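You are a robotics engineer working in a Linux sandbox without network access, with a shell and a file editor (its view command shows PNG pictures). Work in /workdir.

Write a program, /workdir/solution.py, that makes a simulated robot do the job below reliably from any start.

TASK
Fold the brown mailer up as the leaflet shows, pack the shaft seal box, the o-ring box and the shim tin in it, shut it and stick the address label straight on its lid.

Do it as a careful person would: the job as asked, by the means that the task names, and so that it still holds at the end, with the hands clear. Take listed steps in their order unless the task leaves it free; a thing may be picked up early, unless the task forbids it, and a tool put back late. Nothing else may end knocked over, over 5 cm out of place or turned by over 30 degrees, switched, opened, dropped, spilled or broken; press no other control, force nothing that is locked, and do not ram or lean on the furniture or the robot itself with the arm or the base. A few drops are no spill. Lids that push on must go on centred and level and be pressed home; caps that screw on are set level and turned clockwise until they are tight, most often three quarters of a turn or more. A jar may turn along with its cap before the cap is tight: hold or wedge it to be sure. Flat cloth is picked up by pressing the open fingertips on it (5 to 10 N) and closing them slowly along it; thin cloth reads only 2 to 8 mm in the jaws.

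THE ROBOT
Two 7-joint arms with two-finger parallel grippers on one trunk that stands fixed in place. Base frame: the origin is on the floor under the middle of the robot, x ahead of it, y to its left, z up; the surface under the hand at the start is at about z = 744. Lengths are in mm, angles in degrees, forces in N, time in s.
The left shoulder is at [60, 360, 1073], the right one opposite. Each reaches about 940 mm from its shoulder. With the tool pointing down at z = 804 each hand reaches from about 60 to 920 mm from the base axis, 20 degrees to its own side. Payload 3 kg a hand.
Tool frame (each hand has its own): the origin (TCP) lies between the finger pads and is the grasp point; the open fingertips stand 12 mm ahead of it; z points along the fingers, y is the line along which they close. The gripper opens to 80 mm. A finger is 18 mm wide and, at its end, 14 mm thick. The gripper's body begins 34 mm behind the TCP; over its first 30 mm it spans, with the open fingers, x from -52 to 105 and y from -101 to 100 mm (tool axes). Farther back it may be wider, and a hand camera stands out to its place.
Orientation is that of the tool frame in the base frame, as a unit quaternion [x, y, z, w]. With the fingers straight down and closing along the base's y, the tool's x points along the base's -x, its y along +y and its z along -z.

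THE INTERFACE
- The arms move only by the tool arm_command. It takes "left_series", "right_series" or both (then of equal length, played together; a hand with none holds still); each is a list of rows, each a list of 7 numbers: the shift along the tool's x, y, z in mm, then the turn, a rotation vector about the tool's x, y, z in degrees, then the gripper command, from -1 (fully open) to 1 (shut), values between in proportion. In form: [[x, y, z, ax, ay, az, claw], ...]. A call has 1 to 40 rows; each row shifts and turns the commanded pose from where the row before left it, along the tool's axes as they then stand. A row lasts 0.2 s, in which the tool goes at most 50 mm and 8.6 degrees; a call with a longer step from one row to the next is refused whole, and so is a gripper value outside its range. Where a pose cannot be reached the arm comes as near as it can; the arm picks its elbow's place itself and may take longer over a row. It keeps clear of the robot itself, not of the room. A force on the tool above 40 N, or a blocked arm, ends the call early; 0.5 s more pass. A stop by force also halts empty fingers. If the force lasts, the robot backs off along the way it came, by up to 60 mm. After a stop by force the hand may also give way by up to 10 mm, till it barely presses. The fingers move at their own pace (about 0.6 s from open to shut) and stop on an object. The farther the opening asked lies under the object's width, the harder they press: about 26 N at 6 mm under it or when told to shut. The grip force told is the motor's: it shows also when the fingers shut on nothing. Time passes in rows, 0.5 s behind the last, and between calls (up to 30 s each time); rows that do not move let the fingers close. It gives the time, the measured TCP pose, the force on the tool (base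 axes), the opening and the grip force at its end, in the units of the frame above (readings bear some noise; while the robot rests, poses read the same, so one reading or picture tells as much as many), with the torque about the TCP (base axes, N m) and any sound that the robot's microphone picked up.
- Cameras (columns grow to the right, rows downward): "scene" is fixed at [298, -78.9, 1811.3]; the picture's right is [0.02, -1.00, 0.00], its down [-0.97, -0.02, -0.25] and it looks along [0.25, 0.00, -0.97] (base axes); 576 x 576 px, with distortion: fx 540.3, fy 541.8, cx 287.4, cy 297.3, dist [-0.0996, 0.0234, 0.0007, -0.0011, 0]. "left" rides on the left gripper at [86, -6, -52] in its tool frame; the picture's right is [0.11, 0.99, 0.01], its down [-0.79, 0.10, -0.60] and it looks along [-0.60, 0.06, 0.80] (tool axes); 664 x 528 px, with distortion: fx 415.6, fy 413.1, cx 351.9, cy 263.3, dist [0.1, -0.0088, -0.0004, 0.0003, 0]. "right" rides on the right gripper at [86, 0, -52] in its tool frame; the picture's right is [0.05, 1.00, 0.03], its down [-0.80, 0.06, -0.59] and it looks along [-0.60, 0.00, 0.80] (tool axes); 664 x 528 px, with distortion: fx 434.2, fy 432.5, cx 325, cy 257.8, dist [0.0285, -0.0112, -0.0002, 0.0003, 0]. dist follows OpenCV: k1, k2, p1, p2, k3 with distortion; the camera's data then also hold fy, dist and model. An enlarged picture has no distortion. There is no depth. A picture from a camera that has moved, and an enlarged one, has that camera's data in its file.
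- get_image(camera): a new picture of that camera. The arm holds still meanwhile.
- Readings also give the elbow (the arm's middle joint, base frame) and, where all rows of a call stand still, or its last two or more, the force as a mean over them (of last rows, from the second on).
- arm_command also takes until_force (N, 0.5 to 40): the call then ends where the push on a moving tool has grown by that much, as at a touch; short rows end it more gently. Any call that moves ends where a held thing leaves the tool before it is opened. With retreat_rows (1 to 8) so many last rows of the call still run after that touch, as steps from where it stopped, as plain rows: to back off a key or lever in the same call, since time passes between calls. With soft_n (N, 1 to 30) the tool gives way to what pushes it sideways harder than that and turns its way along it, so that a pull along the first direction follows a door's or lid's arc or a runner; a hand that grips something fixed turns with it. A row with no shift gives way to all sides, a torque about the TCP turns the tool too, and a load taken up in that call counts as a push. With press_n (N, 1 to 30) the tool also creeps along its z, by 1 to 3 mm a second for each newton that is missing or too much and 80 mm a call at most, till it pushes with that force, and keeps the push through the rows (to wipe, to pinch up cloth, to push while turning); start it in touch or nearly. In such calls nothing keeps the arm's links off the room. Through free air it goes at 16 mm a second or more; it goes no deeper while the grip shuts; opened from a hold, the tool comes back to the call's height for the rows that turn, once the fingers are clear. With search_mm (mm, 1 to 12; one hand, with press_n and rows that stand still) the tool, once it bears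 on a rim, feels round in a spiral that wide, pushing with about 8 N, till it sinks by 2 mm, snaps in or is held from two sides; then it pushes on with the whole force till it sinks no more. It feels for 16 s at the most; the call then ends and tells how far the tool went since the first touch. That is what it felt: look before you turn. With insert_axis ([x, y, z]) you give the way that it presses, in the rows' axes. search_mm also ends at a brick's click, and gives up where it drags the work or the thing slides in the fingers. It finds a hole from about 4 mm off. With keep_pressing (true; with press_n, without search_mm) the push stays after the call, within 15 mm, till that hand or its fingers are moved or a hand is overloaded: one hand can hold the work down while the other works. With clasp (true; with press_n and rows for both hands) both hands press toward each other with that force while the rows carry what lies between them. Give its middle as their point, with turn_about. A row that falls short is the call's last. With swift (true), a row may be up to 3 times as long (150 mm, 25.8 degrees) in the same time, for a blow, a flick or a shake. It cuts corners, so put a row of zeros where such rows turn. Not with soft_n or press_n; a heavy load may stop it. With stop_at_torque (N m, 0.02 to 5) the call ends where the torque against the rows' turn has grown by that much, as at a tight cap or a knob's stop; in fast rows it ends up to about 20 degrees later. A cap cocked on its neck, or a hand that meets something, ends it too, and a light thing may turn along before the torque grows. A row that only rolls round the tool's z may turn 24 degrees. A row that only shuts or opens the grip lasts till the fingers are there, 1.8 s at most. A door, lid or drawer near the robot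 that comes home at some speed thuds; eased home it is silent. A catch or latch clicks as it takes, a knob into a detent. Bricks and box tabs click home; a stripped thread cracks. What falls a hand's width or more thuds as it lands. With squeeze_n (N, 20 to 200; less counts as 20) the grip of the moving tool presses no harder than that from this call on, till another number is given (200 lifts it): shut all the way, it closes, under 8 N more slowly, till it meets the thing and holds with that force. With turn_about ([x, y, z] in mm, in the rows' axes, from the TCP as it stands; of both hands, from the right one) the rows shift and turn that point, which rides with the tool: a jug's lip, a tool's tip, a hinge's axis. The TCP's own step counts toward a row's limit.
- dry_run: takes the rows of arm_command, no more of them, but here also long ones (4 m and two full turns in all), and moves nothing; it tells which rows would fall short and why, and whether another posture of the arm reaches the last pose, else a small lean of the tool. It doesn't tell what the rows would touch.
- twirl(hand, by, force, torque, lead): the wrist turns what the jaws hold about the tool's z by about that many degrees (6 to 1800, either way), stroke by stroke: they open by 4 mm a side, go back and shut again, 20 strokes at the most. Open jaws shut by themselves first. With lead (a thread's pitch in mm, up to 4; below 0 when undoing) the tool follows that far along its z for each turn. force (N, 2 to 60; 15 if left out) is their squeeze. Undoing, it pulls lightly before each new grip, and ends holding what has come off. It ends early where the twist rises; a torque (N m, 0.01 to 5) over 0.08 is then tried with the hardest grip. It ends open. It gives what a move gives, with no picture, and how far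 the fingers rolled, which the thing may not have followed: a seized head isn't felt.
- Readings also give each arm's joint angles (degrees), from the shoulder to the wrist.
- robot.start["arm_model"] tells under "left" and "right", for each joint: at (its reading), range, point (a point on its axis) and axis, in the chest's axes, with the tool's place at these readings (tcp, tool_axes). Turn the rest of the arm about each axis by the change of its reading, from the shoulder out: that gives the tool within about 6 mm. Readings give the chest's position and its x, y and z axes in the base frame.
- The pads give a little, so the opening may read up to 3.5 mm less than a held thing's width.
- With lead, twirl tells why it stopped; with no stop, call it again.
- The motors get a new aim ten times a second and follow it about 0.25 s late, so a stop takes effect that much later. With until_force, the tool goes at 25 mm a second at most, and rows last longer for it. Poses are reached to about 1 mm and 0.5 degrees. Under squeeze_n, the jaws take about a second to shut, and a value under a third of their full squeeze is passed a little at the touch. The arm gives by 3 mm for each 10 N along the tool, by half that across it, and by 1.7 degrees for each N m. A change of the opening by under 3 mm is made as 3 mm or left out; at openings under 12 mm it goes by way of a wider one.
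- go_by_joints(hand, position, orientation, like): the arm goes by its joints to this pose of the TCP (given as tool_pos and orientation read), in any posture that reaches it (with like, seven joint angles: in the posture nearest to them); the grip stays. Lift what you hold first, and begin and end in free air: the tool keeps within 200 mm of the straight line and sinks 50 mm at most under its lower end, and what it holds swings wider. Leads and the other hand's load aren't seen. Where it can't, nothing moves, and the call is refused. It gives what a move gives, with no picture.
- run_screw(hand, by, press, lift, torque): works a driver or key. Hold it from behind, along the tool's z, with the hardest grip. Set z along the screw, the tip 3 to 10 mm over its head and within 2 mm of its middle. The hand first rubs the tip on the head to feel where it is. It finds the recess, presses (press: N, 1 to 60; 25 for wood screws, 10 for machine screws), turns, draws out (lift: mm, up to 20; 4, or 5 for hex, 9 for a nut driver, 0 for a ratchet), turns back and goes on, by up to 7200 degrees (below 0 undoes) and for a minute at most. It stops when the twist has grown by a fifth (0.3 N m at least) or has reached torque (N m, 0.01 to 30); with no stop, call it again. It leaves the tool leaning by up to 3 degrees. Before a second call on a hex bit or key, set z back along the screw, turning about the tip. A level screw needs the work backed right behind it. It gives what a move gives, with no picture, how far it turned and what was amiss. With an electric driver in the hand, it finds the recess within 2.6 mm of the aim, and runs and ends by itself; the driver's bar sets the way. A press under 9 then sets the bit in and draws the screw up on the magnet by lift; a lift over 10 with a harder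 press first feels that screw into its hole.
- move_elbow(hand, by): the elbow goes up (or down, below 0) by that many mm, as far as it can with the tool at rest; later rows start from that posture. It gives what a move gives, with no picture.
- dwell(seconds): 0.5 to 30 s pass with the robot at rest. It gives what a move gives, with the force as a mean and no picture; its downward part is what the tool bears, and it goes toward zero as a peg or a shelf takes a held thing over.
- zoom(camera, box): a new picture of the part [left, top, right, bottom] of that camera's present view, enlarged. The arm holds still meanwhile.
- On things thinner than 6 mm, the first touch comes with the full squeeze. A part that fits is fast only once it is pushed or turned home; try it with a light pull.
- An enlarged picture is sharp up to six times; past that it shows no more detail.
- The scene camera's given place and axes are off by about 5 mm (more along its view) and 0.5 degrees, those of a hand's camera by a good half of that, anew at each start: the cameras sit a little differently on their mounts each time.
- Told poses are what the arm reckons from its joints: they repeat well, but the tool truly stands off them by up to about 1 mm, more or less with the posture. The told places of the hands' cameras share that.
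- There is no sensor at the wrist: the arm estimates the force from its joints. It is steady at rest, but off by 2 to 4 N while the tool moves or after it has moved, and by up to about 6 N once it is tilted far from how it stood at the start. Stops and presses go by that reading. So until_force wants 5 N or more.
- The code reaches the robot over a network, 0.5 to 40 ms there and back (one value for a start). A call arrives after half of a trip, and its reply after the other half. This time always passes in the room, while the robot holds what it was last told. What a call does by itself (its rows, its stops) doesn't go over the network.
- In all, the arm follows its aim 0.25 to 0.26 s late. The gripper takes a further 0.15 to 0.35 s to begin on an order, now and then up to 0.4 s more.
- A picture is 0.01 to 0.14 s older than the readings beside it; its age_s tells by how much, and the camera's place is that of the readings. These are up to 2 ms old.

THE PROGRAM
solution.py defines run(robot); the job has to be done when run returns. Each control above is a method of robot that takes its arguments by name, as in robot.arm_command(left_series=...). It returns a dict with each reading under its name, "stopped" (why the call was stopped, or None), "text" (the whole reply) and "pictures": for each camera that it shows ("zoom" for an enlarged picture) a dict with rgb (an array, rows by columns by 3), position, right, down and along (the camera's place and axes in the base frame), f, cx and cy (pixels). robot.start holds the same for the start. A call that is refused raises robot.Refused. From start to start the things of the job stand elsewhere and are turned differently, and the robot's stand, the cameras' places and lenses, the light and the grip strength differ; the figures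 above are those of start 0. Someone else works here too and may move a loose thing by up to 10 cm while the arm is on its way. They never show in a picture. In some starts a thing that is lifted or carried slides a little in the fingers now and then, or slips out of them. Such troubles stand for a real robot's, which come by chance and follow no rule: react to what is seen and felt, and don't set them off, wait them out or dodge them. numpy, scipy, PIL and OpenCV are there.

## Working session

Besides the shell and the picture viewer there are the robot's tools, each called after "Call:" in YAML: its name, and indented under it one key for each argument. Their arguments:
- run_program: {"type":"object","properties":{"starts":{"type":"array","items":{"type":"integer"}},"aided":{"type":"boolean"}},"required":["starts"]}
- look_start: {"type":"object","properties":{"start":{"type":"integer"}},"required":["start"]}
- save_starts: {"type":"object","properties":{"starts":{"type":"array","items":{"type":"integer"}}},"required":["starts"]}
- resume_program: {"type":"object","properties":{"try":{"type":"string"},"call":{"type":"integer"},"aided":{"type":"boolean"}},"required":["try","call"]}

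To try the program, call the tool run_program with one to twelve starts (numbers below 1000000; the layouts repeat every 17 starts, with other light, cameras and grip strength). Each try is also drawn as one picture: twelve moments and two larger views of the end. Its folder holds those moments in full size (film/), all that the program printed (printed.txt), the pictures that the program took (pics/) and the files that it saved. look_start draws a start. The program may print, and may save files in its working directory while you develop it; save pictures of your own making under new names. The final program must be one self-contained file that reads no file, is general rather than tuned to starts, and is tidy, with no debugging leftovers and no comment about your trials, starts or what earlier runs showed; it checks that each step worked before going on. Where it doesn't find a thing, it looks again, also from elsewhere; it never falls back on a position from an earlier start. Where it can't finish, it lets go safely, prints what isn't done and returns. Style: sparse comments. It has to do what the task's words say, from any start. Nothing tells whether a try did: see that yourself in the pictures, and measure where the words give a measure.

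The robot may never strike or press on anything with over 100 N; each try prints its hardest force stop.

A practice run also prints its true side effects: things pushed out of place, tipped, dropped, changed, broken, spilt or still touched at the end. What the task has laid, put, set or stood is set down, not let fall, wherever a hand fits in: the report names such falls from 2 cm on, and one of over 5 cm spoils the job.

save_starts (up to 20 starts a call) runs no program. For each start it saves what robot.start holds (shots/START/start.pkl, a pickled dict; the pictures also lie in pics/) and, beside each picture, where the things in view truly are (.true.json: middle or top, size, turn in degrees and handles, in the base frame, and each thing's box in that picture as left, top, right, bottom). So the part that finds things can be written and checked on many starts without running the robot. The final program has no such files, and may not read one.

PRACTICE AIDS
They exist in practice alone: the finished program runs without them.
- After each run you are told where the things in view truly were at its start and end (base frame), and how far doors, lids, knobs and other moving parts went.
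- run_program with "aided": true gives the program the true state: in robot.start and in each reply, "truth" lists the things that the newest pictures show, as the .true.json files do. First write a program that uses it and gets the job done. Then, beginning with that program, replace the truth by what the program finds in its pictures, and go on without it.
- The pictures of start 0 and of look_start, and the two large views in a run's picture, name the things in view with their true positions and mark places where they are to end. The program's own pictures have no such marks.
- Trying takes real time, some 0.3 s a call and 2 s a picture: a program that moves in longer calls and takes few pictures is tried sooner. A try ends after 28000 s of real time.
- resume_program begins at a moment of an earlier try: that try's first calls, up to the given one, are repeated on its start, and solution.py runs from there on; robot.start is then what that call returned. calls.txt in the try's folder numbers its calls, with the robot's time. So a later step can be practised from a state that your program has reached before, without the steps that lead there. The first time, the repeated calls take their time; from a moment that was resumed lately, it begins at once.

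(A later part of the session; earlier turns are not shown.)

View /workdir/tmp/a.png

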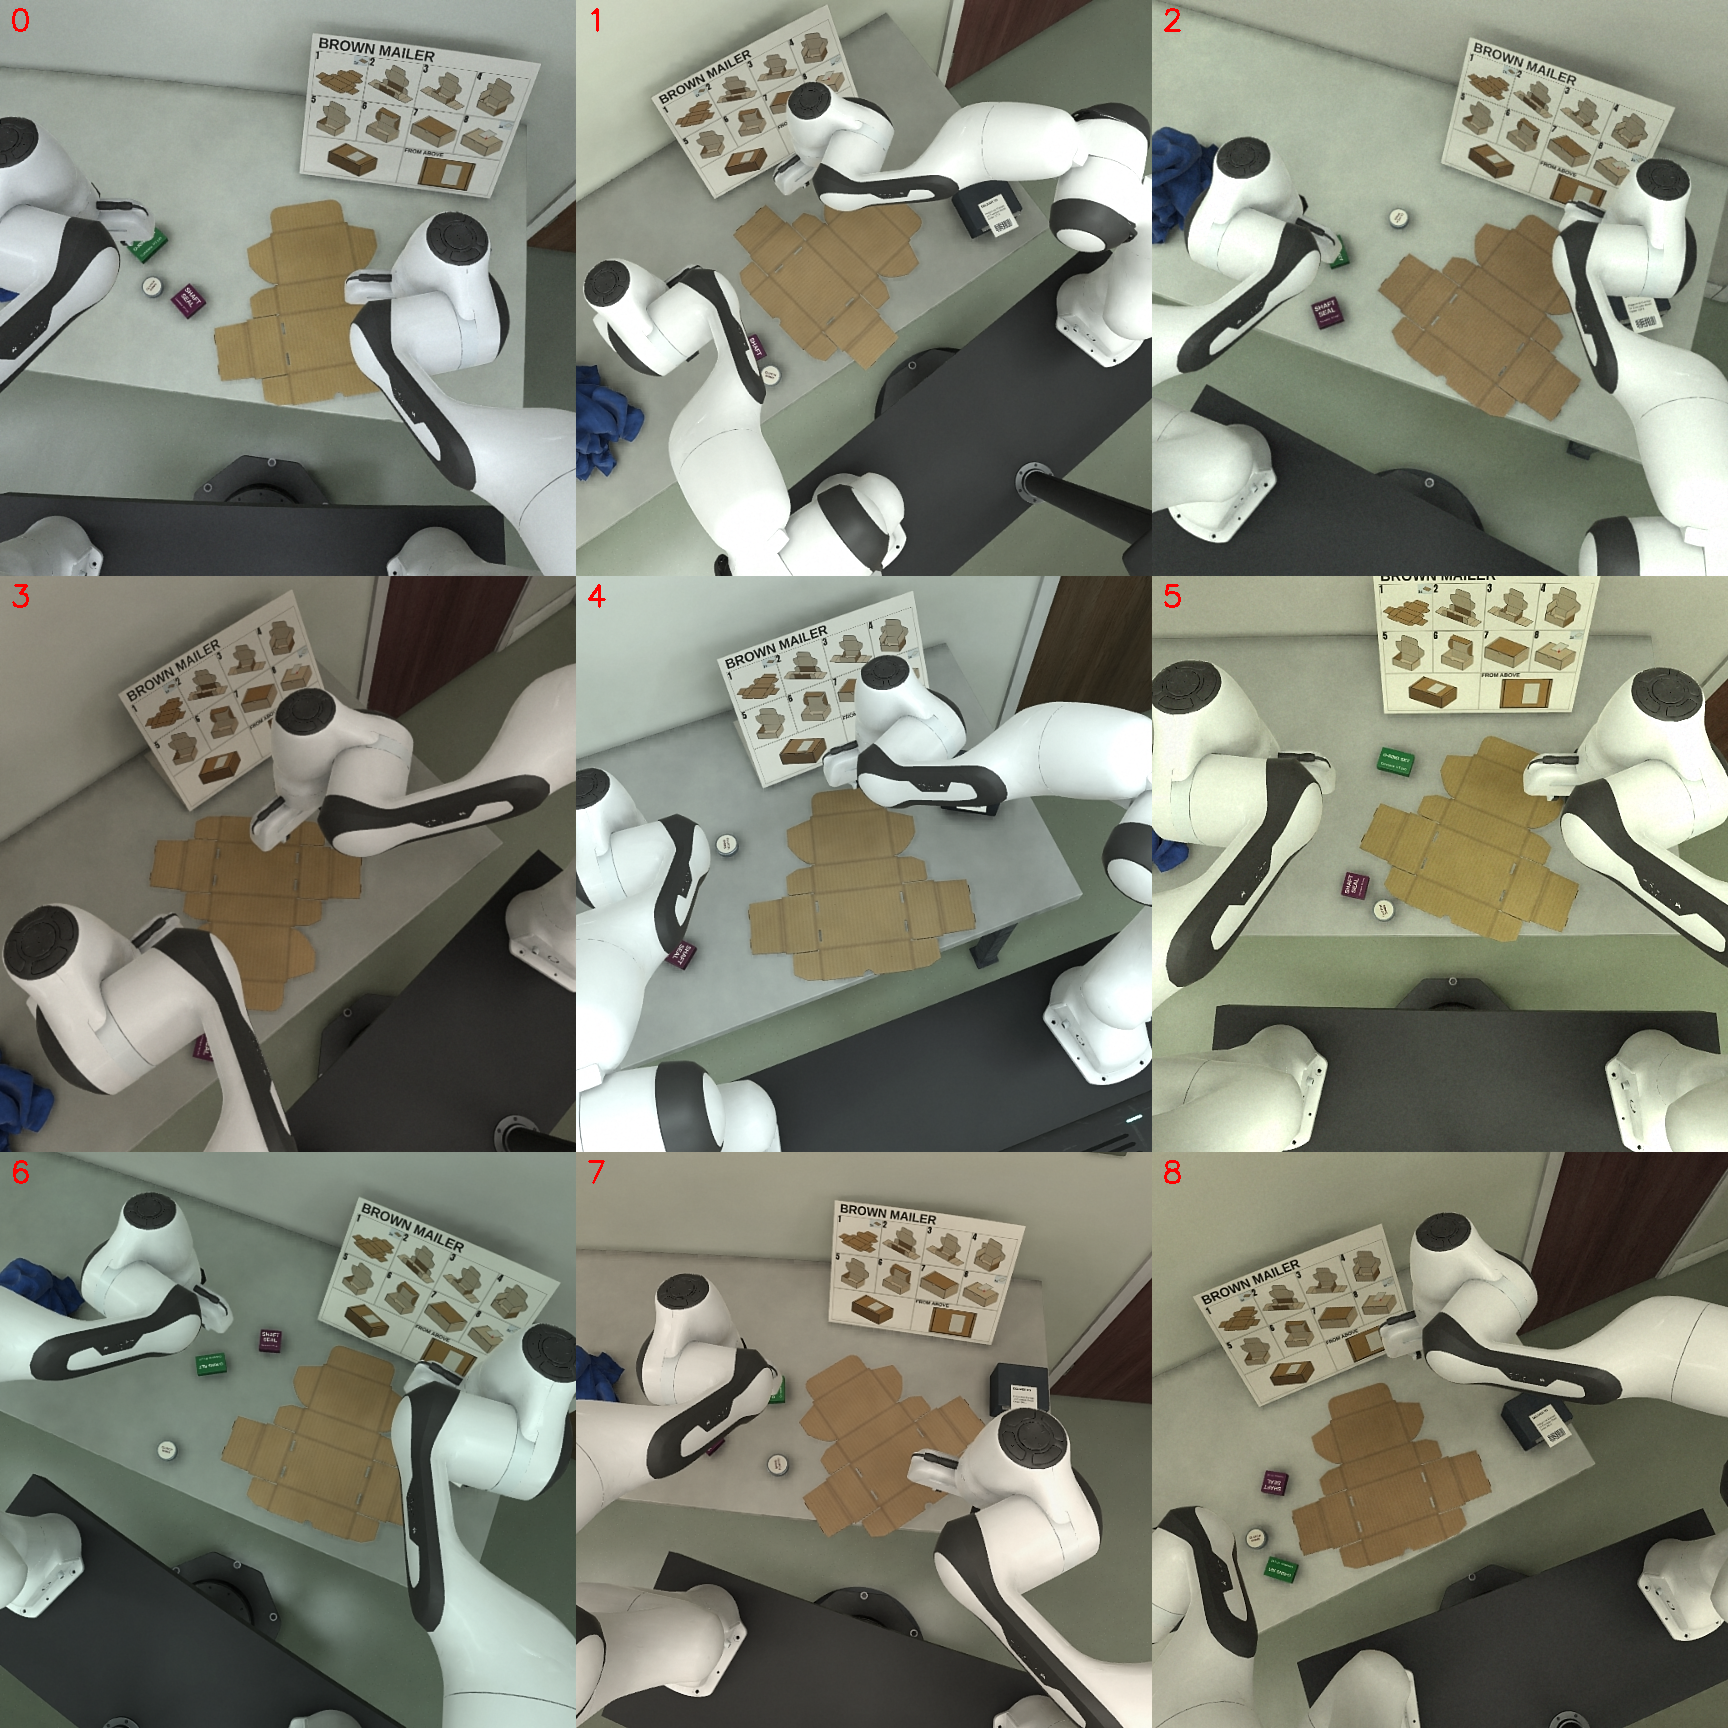

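View /workdir/tmp/b.png

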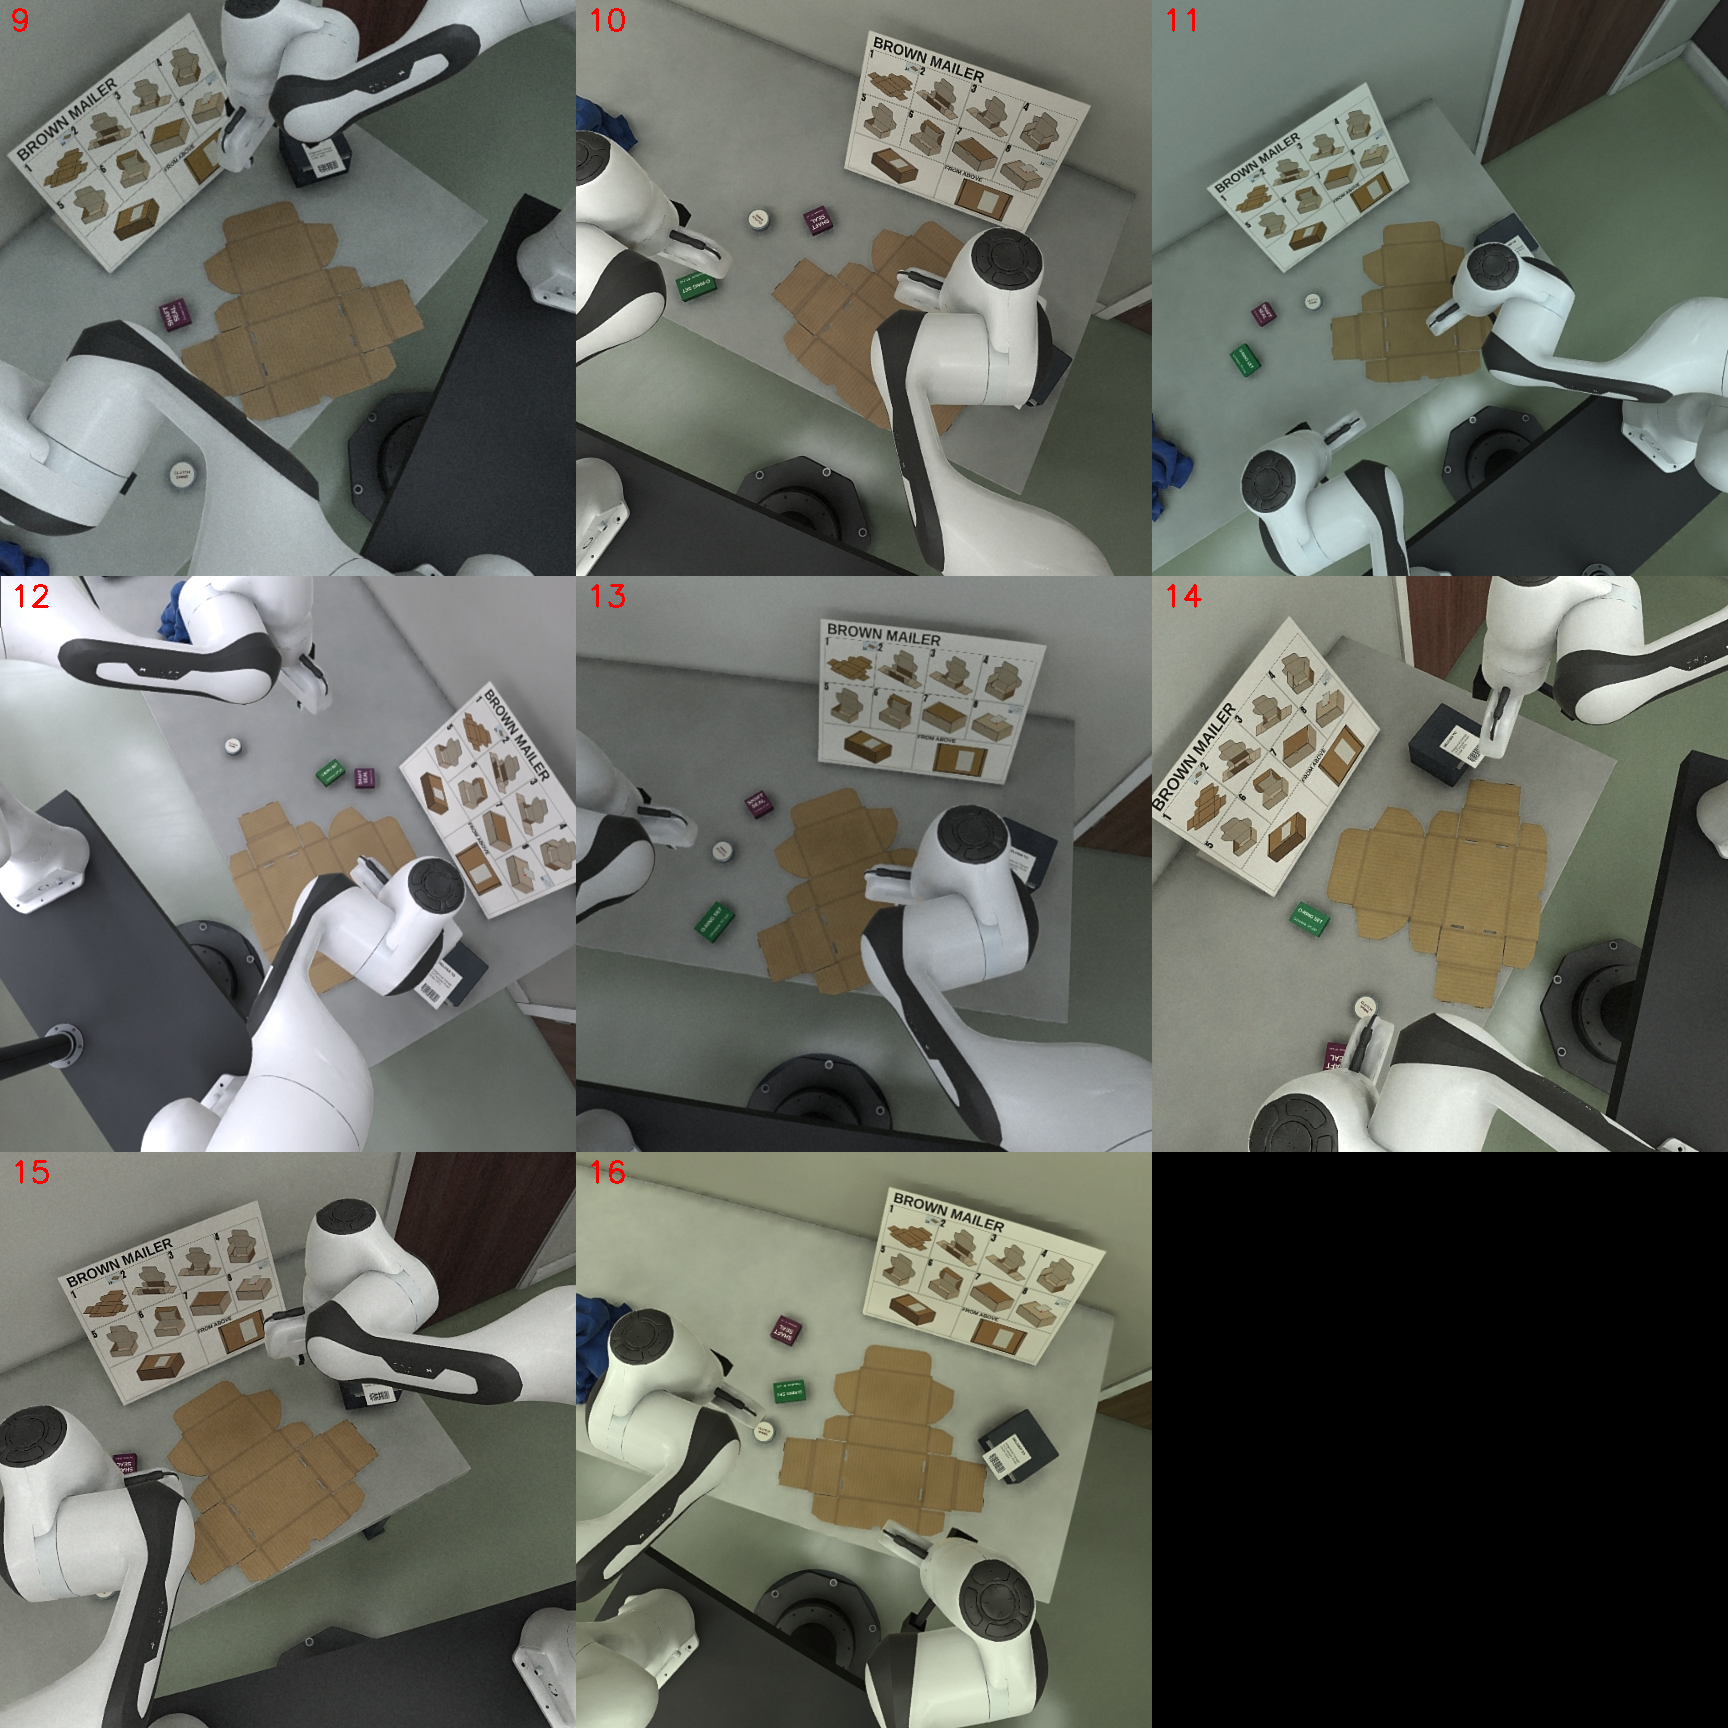

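```bash
cd /workdir; python3 -c "
import json,pickle,numpy as np
for i in range(17):
    d=json.load(open(f'shots/{i}/pics/000_scene.true.json'))
    T={t['name']:t for t in d['things']}
    s=pickle.load(open(f'shots/{i}/start.pkl','rb'))
    print(i, 'cam',s['pictures']['scene']['position'], 'f',s['pictures']['scene']['f'],'chest',s['chest position'], s['arm_model']['left']['point'][0], s['left_tool_pos'], s['right_tool_pos'])
    for n in ['brown mailer','shaft seal box','o-ring box','shim tin','address label','label feeder']:
        if n in T: print('   ',n[:8],[int(x) for x in T[n]['centre']],[int(x) for x in T[n]['size']],int(T[n]['yaw']),end=';')
    print()
names=set()
for i in range(17):
    d=json.load(open(f'shots/{i}/pics/000_scene.true.json'))
    for t in d['things']: names.add(t['name'])
print(sorted(names))
"
```

```text
0 cam [ 298.   -78.9 1811.3] f 540.3 chest [-0.0, -0.1, 1073.1] [60.0, 360.0, 0.0] [576.6, 221.5, 1056.9] [509.4, -257.0, 982.8]
    brown ma [491, -153, 746] [186, 118, 3] -80;    shaft se [556, 132, 754] [51, 51, 19] -136;    o-ring b [678, 228, 753] [73, 47, 18] -42;    shim tin [584, 208, 752] [44, 44, 16] -35;    address  [621, -365, 819] [60, 85, 0] -129;    label fe [653, -391, 782] [120, 118, 75] -129;
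1 cam [ 185.1  186.4 2150.9] f 619.3 chest [0.1, -0.0, 1073.1] [60.0, 360.0, 0.0] [548.0, 364.9, 1043.6] [620.9, -38.7, 976.8]
    brown ma [491, 109, 738] [186, 118, 3] -174;    shaft se [460, 314, 746] [54, 54, 19] 170;    o-ring b [638, 330, 746] [70, 45, 18] -61;    shim tin [386, 312, 746] [48, 48, 17] -145;    address  [342, -312, 812] [60, 85, 0] -103;
2 cam [ 165.2  -45.3 2110.8] f 682.7 chest [-0.1, -0.1, 1073.0] [60.0, 360.0, 0.0] [431.9, 376.0, 1060.1] [652.0, -116.9, 1047.6]
    brown ma [507, 47, 738] [186, 118, 3] -101;    shaft se [405, 345, 746] [54, 54, 18] -42;    o-ring b [531, 398, 745] [65, 42, 17] -133;    shim tin [661, 313, 745] [45, 45, 18] 175;    address  [680, -230, 811] [60, 85, 0] -50;    label fe [711, -204, 774] [120, 118, 75] -50;
3 cam [ 205.3  195.9 1812.9] f 526.7 chest [-0.1, 0.0, 1073.0] [60.0, 360.0, 0.0] [435.6, 288.0, 1086.8] [479.1, -75.4, 1028.6]
    brown ma [557, -10, 749] [186, 118, 3] 43;    shaft se [350, 300, 757] [48, 48, 18] 125;    o-ring b [479, 342, 757] [72, 47, 18] 1;    shim tin [562, 287, 757] [51, 51, 18] 91;
4 cam [ -38.1  136.  2048.5] f 688.5 chest [0.1, -0.1, 1073.1] [60.0, 360.0, 0.0] [489.2, 319.5, 1013.4] [536.4, -113.8, 989.5]
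    brown ma [380, -17, 735] [186, 118, 3] -104;    shaft se [433, 348, 743] [49, 49, 18] 133;    o-ring b [620, 299, 742] [64, 41, 17] 139;    shim tin [624, 193, 743] [48, 48, 18] 170;    address  [527, -319, 809] [60, 85, 0] -120;    label fe [562, -339, 771] [120, 118, 75] -120;
5 cam [ 229.5   63.9 1747.9] f 498.9 chest [-0.1, -0.1, 1073.0] [60.0, 360.0, 0.0] [493.5, 307.6, 1053.3] [501.7, -160.8, 1035.2]
    brown ma [452, -5, 744] [186, 118, 3] -112;    shaft se [406, 226, 751] [47, 47, 17] -11;    o-ring b [679, 152, 751] [72, 47, 18] -105;    shim tin [357, 166, 751] [45, 45, 18] 19;    address  [581, -270, 817] [60, 85, 0] -96;    label fe [621, -275, 780] [120, 118, 75] -96;
6 cam [ 327.5  -59.7 1815.4] f 491.0 chest [-0.0, -0.0, 1073.2] [60.0, 360.0, 0.0] [595.3, 318.7, 992.2] [633.1, -185.6, 1094.9]
    brown ma [525, -54, 751] [186, 118, 3] -77;    shaft se [713, 213, 759] [49, 49, 19] -62;    o-ring b [592, 296, 758] [67, 43, 16] 131;    shim tin [374, 262, 758] [45, 45, 17] -72;    address  [678, -276, 825] [60, 85, 0] -94;    label fe [718, -278, 787] [120, 118, 75] -94;
7 cam [ 215.7   83.7 1774.6] f 464.5 chest [-0.1, -0.2, 1073.1] [60.0, 360.0, 0.0] [496.6, 410.0, 993.0] [408.5, -42.5, 1059.6]
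    brown ma [514, 74, 741] [186, 118, 3] -38;    shaft se [426, 507, 748] [52, 52, 17] 66;    o-ring b [595, 405, 749] [65, 42, 18] 22;    shim tin [422, 332, 749] [50, 50, 17] -151;    address  [715, -159, 815] [60, 85, 0] -78;
8 cam [ 196.4  165.2 1814.1] f 471.8 chest [0.0, 0.0, 1072.8] [60.0, 360.0, 0.0] [382.8, 551.7, 1011.1] [599.3, 12.8, 1059.2]
    brown ma [427, 191, 745] [186, 118, 3] -91;    shaft se [556, 434, 752] [50, 50, 18] 62;    o-ring b [361, 470, 751] [65, 42, 16] 55;    shim tin [445, 505, 752] [47, 47, 18] -96;    address  [456, -200, 818] [60, 85, 0] -78;    label fe [496, -191, 781] [120, 118, 75] -78;
9 cam [ 318.1  307.7 1754.7] f 560.7 chest [-0.1, 0.0, 1073.1] [60.0, 360.0, 0.0] [577.8, 359.8, 1075.1] [623.3, -180.1, 992.6]
    brown ma [428, 21, 747] [186, 118, 3] -133;    shaft se [662, 98, 755] [49, 49, 18] -39;    o-ring b [685, 197, 754] [74, 48, 16] 125;    shim tin [495, 338, 754] [49, 49, 17] -146;    address  [561, -312, 821] [60, 85, 0] -131;    label fe [592, -338, 783] [120, 118, 75] -131;
10 cam [ 375.1 -105.  1788.2] f 518.1 chest [0.0, -0.2, 1073.2] [60.0, 360.0, 0.0] [509.0, 264.7, 1067.0] [581.3, -160.7, 1038.8]
    brown ma [544, -34, 748] [186, 118, 3] -107;    shaft se [747, 170, 756] [49, 49, 18] 139;    o-ring b [519, 348, 756] [73, 48, 18] 135;    shim tin [700, 289, 756] [48, 48, 18] 71;    address  [570, -322, 822] [60, 85, 0] -106;    label fe [609, -333, 784] [120, 118, 75] -106;
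11 cam [ 458.6   68.1 1841.3] f 429.7 chest [0.1, 0.0, 1073.1] [60.0, 360.0, 0.0] [468.4, 288.9, 1000.9] [524.8, -103.2, 992.7]
    brown ma [562, -6, 743] [186, 118, 3] -120;    shaft se [830, 296, 750] [47, 47, 18] 180;    o-ring b [757, 395, 750] [71, 46, 18] -178;    shim tin [783, 175, 749] [46, 46, 16] -115;    address  [566, -310, 816] [60, 85, 0] -92;    label fe [606, -312, 779] [120, 118, 75] -92;
12 cam [ 322.9 -219.7 1795.5] f 462.1 chest [-0.1, 0.0, 1072.9] [60.0, 360.0, 0.0] [624.3, 177.2, 1073.2] [508.1, -245.4, 982.1]
    brown ma [430, -71, 734] [186, 118, 3] -106;    shaft se [740, 35, 741] [47, 47, 17] 50;    o-ring b [686, 101, 741] [63, 41, 18] -1;    shim tin [547, 313, 741] [44, 44, 17] -61;    address  [523, -415, 807] [60, 85, 0] -83;    label fe [563, -410, 770] [120, 118, 75] -83;
13 cam [ 344.8  -83.7 1716.2] f 482.8 chest [0.0, 0.0, 1072.9] [60.0, 360.0, 0.0] [588.9, 298.3, 976.9] [542.2, -171.3, 987.2]
    brown ma [561, -80, 739] [186, 118, 3] -61;    shaft se [776, 191, 747] [47, 47, 18] -49;    o-ring b [508, 229, 746] [72, 47, 16] -28;    shim tin [658, 246, 746] [47, 47, 16] 53;    address  [679, -348, 813] [60, 85, 0] -109;
14 cam [ 474.6  233.7 1738.7] f 525.7 chest [0.1, 0.1, 1073.1] [60.0, 360.0, 0.0] [560.0, 335.3, 1033.4] [539.7, -241.4, 1039.9]
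    brown ma [509, -57, 746] [186, 118, 3] -81;    shaft se [648, 323, 754] [49, 49, 19] 12;    o-ring b [796, 110, 752] [65, 42, 16] 170;    shim tin [636, 228, 753] [45, 45, 17] 161;    address  [618, -300, 819] [60, 85, 0] -106;    label fe [656, -311, 782] [120, 118, 75] -106;
15 cam [ 164.8  145.7 1739.7] f 515.2 chest [-0.1, -0.2, 1073.2] [60.0, 360.0, 0.0] [401.7, 321.1, 1049.9] [605.0, -42.3, 1034.0]
    brown ma [474, 74, 745] [186, 118, 3] -68;    shaft se [616, 368, 752] [47, 47, 17] 80;    o-ring b [500, 524, 752] [73, 47, 17] 4;    shim tin [378, 438, 752] [47, 47, 17] 157;    address  [635, -177, 819] [60, 85, 0] -94;    label fe [676, -180, 781] [120, 118, 75] -94;
16 cam [ 499.7  148.3 1756.7] f 459.3 chest [0.1, -0.1, 1073.1] [60.0, 360.0, 0.0] [530.4, 426.2, 1015.6] [485.1, -14.1, 1049.5]
    brown ma [581, 110, 742] [186, 118, 3] -67;    shaft se [753, 467, 750] [54, 54, 19] 95;    o-ring b [635, 385, 748] [69, 44, 16] 128;    shim tin [528, 385, 749] [50, 50, 17] -80;    address  [738, -91, 815] [60, 85, 0] -117;
['address label', 'brown mailer', 'brown mailer back wall', 'brown mailer front wall', 'brown mailer inside', 'brown mailer left back ear', 'brown mailer left front ear', 'brown mailer left inner wall', 'brown mailer left lid wing', 'brown mailer left outer wall', 'brown mailer left wall top', 'brown mailer lid', 'brown mailer right back ear', 'brown mailer right front ear', 'brown mailer right inner wall', 'brown mailer right lid wing', 'brown mailer right outer wall', 'brown mailer right wall top', 'brown mailer tuck flap', 'label feeder', 'mailer leaflet', 'o-ring box', 'shaft seal box', 'shim tin']
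```

```bash
cd /workdir; python3 -c "
import json,pickle,numpy as np
seen={}
for i in range(17):
    d=json.load(open(f'shots/{i}/pics/000_scene.true.json'))
    T={t['name']:t for t in d['things']}
    c=np.array(T['brown mailer']['centre']); 
    a=np.radians(T['brown mailer']['yaw'])
    R=np.array([[np.cos(a),-np.sin(a),0],[np.sin(a),np.cos(a),0],[0,0,1]])
    for n,t in T.items():
        if 'pivot' in t:
            v=list(R.T@(np.array(t['centre'])-c))+list(R.T@(np.array(t['pivot'])-c))+list(R.T@np.array(t['axis']))+(list(R.T@(np.array(t['handles'][0])-c)) if 'handles' in t else [0,0,0])+[t['now']]+t['shut_open']
            seen.setdefault(n,[]).append(v)
        elif n=='mailer leaflet': print(i,t)
        elif 'inside' in n: print(R.T@(np.array(t['top'])-c),t['size'])
np.set_printoptions(precision=1,suppress=True,linewidth=200)
for n,v in sorted(seen.items()): print(n[13:].ljust(18),len(v),np.mean(v,0))
"
cat > solution.py <<'EOF'
import numpy as np, cv2
def run(robot):
    r = robot.zoom(camera="scene", box=[295, 20, 545, 200])
    print(r["text"], {k: v for k, v in r["pictures"]["zoom"].items() if k != "rgb"}, r["pictures"]["zoom"]["rgb"].shape)
    for b in ([305,45,425,150],[410,55,530,165],[300,130,400,200],[400,130,500,200]):
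        robot.zoom(camera="scene", box=b)
    robot.zoom(camera="right", box=[20, 170, 270, 400])
    robot.zoom(camera="right", box=[110, 0, 390, 250])
    print([a for a in dir(robot) if not a.startswith('_')])
EOF
```

```text
[-0.29021504  4.11287919  1.        ] [142.0, 91.0]
[-0.57640804  4.08261604  2.        ] [142.0, 91.0]
1 {'name': 'mailer leaflet', 'centre': [875.0, -53.0, 870.0], 'size': [420.0, 193.0, 265.0], 'yaw': -98.0, 'tilt': 0, 'foot_top_z': [737.0, 1002.0], 'box': [74, 4, 282, 199]}
[0.2183912  4.11731773 1.        ] [142.0, 91.0]
[0.58328768 3.55805782 2.        ] [142.0, 91.0]
[2.60814388e-03 4.12310480e+00 2.00000000e+00] [142.0, 91.0]
[-0.57124252  4.08334201  1.        ] [142.0, 91.0]
[-0.07456585  4.12243131  2.        ] [142.0, 91.0]
[-0.27096292  3.59535521  2.        ] [142.0, 91.0]
[-0.06980963  3.99939078  1.        ] [142.0, 91.0]
[-0.58328768  3.55805782  2.        ] [142.0, 91.0]
9 {'name': 'mailer leaflet', 'centre': [870.0, -139.0, 878.0], 'size': [420.0, 193.0, 265.0], 'yaw': -103.0, 'tilt': 0, 'foot_top_z': [746.0, 1011.0], 'box': [5, 12, 230, 274]}
[-0.21318206  4.11759073  2.        ] [142.0, 91.0]
[-0.26794919  4.46410162  1.        ] [142.0, 91.0]
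[-0.14128773  4.12068414  1.        ] [142.0, 91.0]
[0.18999907 4.46809807 2.        ] [142.0, 91.0]
[-0.51838495  3.11949949  1.        ] [142.0, 91.0]
[-0.35594134  4.45794861  1.        ] [142.0, 91.0]
[-0.27808519  4.46348167  1.        ] [142.0, 91.0]
back wall          13 [-0.1 90.7  0.  -0.2 59.1  0.   1.   0.   0.   0.   0.   0.   0.  90.   0. ]
front wall         7 [ -0.3 -90.4   0.   -0.3 -58.9   0.   -1.    0.    0.    0.    0.    0.    0.   90.    0. ]
left back ear      7 [-116.    89.2    0.   -89.9   91.3    0.    -0.     1.     0.  -137.    85.1    0.     0.    90.     0. ]
left front ear     4 [-116.5  -88.6    0.   -90.4  -90.7    0.     0.     1.     0.  -137.3  -84.7    0.     0.    90.     0. ]
left inner wall    13 [-194.2   -0.2    0.  -163.    -0.1    0.    -0.     1.     0.  -217.4   -0.1    0.     0.    90.     0. ]
left lid wing      8 [-105.5  180.3    0.   -82.   177.8    0.    -0.     1.     0.  -128.1  192.2    0.     0.    90.     0. ]
left outer wall    8 [-124.9   -0.     0.   -93.3    0.     0.    -0.     1.     0.     0.     0.     0.     0.    90.     0. ]
left wall top      7 [-159.9   -0.1    0.  -156.4   -0.1    0.    -0.     1.     0.     0.     0.     0.     0.    90.     0. ]
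lid                11 [ -0.2 179.4   0.   -0.1 122.    0.    1.    0.    0.    0.    0.    0.    0.   90.    0. ]
right back ear     13 [115.9  89.4   0.   89.5  91.4   0.    0.   -1.    0.  136.7  85.3   0.    0.   90.    0. ]
right front ear    9 [115.9 -89.3   0.   89.4 -91.4   0.   -0.   -1.    0.  136.6 -85.5   0.    0.   90.    0. ]
right inner wall   12 [194.    0.1   0.  162.9   0.2   0.    0.   -1.    0.  217.3  -0.1   0.    0.   90.    0. ]
right lid wing     13 [105.1 180.1   0.   81.6 177.9   0.    0.   -1.    0.  127.5 192.4   0.    0.   90.    0. ]
right outer wall   13 [124.8   0.2   0.   93.1   0.1   0.    0.   -1.    0.    0.    0.    0.    0.   90.    0. ]
right wall top     12 [159.7   0.1   0.  156.1   0.2   0.    0.   -1.    0.    0.    0.    0.    0.   90.    0. ]
tuck flap          7 [ -0.4 264.4   0.   -0.2 236.4   0.    1.    0.    0.   -0.3 284.5   0.    0.   90.    0. ]
```

Call:
run_program:
  starts: [0]
  aided: true

```text
start 0: the program ran to its end; ended at 0 s after 7 calls; force stops 0; side effects: none; picture: runs/002_start0/film.png
truly, at the start (base frame, mm): brown mailer middle [491.0, -153.0, 746.0], turned -80.0 degrees; shaft seal box middle [556.0, 132.0, 754.0], turned -136.0 degrees; brown mailer inside top [495.0, -152.0, 747.0], turned -80.0 degrees; o-ring box middle [678.0, 228.0, 753.0], turned -42.0 degrees; shim tin middle [584.0, 208.0, 752.0], turned -35.0 degrees; address label middle [621.0, -365.0, 819.0], turned -129.0 degrees; brown mailer right outer wall middle [513.0, -276.0, 746.0], turned to -0.0 degrees (shut 90.0, open 0.0); brown mailer right wall top middle [519.0, -310.0, 746.0], turned to 0.0 degrees (shut 90.0, open 0.0); brown mailer right inner wall middle [525.0, -344.0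, 746.0], turned to 0.0 degrees (shut 90.0, open 0.0); brown mailer right front ear middle [424.0, -283.0, 746.0], turned to -0.0 degrees (shut 90.0, open 0.0); brown mailer right back ear middle [599.0, -251.0, 746.0], turned to 0.0 degrees (shut 90.0, open 0.0); brown mailer front wall middle [402.0, -169.0, 746.0], turned to 0.0 degrees (shut 90.0, open 0.0); brown mailer back wall middle [580.0, -136.0, 746.0], turned to -0.0 degrees (shut 90.0, open 0.0); label feeder middle [653.0, -391.0, 782.0], turned -129.0 degrees; brown mailer right lid wing middle [687.0, -224.0, 746.0], turned to 0.0 degrees (shut 90.0, open 0.0); brown mailer lid middle [667.0, -121.0, 746.0], turned to -0.0 degrees (shut 90.0, open 0.0)
truly, at the end (base frame, mm): brown mailer middle [491.0, -153.0, 746.0], turned -80.0 degrees; shaft seal box middle [556.0, 132.0, 754.0], turned -136.0 degrees; brown mailer inside top [495.0, -152.0, 747.0], turned -80.0 degrees; o-ring box middle [678.0, 228.0, 753.0], turned -42.0 degrees; shim tin middle [584.0, 208.0, 752.0], turned -35.0 degrees; address label middle [621.0, -365.0, 819.0], turned -129.0 degrees; brown mailer right outer wall middle [513.0, -276.0, 746.0], turned to -0.0 degrees (shut 90.0, open 0.0); brown mailer right wall top middle [519.0, -310.0, 746.0], turned to 0.0 degrees (shut 90.0, open 0.0); brown mailer right inner wall middle [525.0, -344.0, 746.0], turned to 0.0 degrees (shut 90.0, open 0.0); brown mailer right front ear middle [424.0, -283.0, 746.0], turned to -0.0 degrees (shut 90.0, open 0.0); brown mailer right back ear middle [599.0, -251.0, 746.0], turned to 0.0 degrees (shut 90.0, open 0.0); brown mailer front wall middle [402.0, -169.0, 746.0], turned to 0.0 degrees (shut 90.0, open 0.0); brown mailer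 back wall middle [580.0, -136.0, 746.0], turned to -0.0 degrees (shut 90.0, open 0.0); label feeder middle [653.0, -391.0, 782.0], turned -129.0 degrees; brown mailer right lid wing middle [687.0, -224.0, 746.0], turned to 0.0 degrees (shut 90.0, open 0.0); brown mailer lid middle [667.0, -121.0, 746.0], turned to -0.0 degrees (shut 90.0, open 0.0)
truly, parts that move: brown mailer right outer wall turns from 90 (shut) to 0 (open) degrees: -0 at the start, -0 to -0 on the way, -0 at the end; brown mailer right wall top turns from 90 (shut) to 0 (open) degrees: 0 at the start, 0 to 0 on the way, 0 at the end; brown mailer right inner wall turns from 90 (shut) to 0 (open) degrees: 0 at the start, 0 to 0 on the way, 0 at the end; brown mailer right front ear turns from 90 (shut) to 0 (open) degrees: -0 at the start, -0 to -0 on the way, -0 at the end; brown mailer right back ear turns from 90 (shut) to 0 (open) degrees: 0 at the start, 0 to 0 on the way, 0 at the end; brown mailer front wall turns from 90 (shut) to 0 (open) degrees: 0 at the start, 0 to 0 on the way, 0 at the end; brown mailer back wall turns from 90 (shut) to 0 (open) degrees: -0 at the start, -0 to -0 on the way, -0 at the end; brown mailer right lid wing turns from 90 (shut) to 0 (open) degrees: 0 at the start, 0 to 0 on the way, 0 at the end
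2.19 times; it has an f, cx and cy of its own {'position': array([ 298. ,  -78.9, 1811.3]), 'right': array([ 0.019 , -0.9998,  0.    ]), 'down': array([-0.9687, -0.0184, -0.2474]), 'along': array([ 0.2473,  0.0047, -0.9689]), 'f': 1180.8, 'cx': -16.7, 'cy': 689.3, 'age_s': 0.098} (576, 576, 3)
['Refused', 'start']
```

```bash
cd /workdir; ls -R runs/002_start0; cat runs/002_start0/calls.txt; python3 -c "
import cv2, numpy as np,glob
fs=sorted(glob.glob('runs/002_start0/pics/*zoom*.png'))
print(fs)
ims=[cv2.imread(f) for f in fs]
print([i.shape for i in ims])
cv2.imwrite('tmp/a.png',cv2.resize(np.vstack([np.hstack(ims[1:3]),np.hstack(ims[3:5])]),None,fx=1.5,fy=1.5,interpolation=cv2.INTER_CUBIC))
cv2.imwrite('tmp/b.png',np.hstack(ims[5:7]))
"
```

```text
runs/002_start0:
calls.txt
film
film.png
pics
printed.txt
solution.py

runs/002_start0/film:
00_0s.png
01_0s.png
02_0s.png
03_0s.png
04_0s.png
05_0s.png
06_0s.png
07_0s.png
08_0s.png
09_0s.png
10_0s.png
11_0s.png

runs/002_start0/pics:
000_left.json
000_left.png
000_right.json
000_right.png
000_scene.json
000_scene.png
001_zoom.json
001_zoom.png
002_zoom.json
002_zoom.png
003_zoom.json
003_zoom.png
004_zoom.json
004_zoom.png
005_zoom.json
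005_zoom.png
006_zoom.json
006_zoom.png
007_zoom.json
007_zoom.png
1 0.1 s zoom
2 0.1 s zoom
3 0.1 s zoom
4 0.2 s zoom
5 0.2 s zoom
6 0.3 s zoom
7 0.3 s zoom
['runs/002_start0/pics/001_zoom.png', 'runs/002_start0/pics/002_zoom.png', 'runs/002_start0/pics/003_zoom.png', 'runs/002_start0/pics/004_zoom.png', 'runs/002_start0/pics/005_zoom.png', 'runs/002_start0/pics/006_zoom.png', 'runs/002_start0/pics/007_zoom.png']
[(576, 576, 3), (576, 576, 3), (576, 576, 3), (576, 576, 3), (576, 576, 3), (524, 664, 3), (524, 664, 3)]
```

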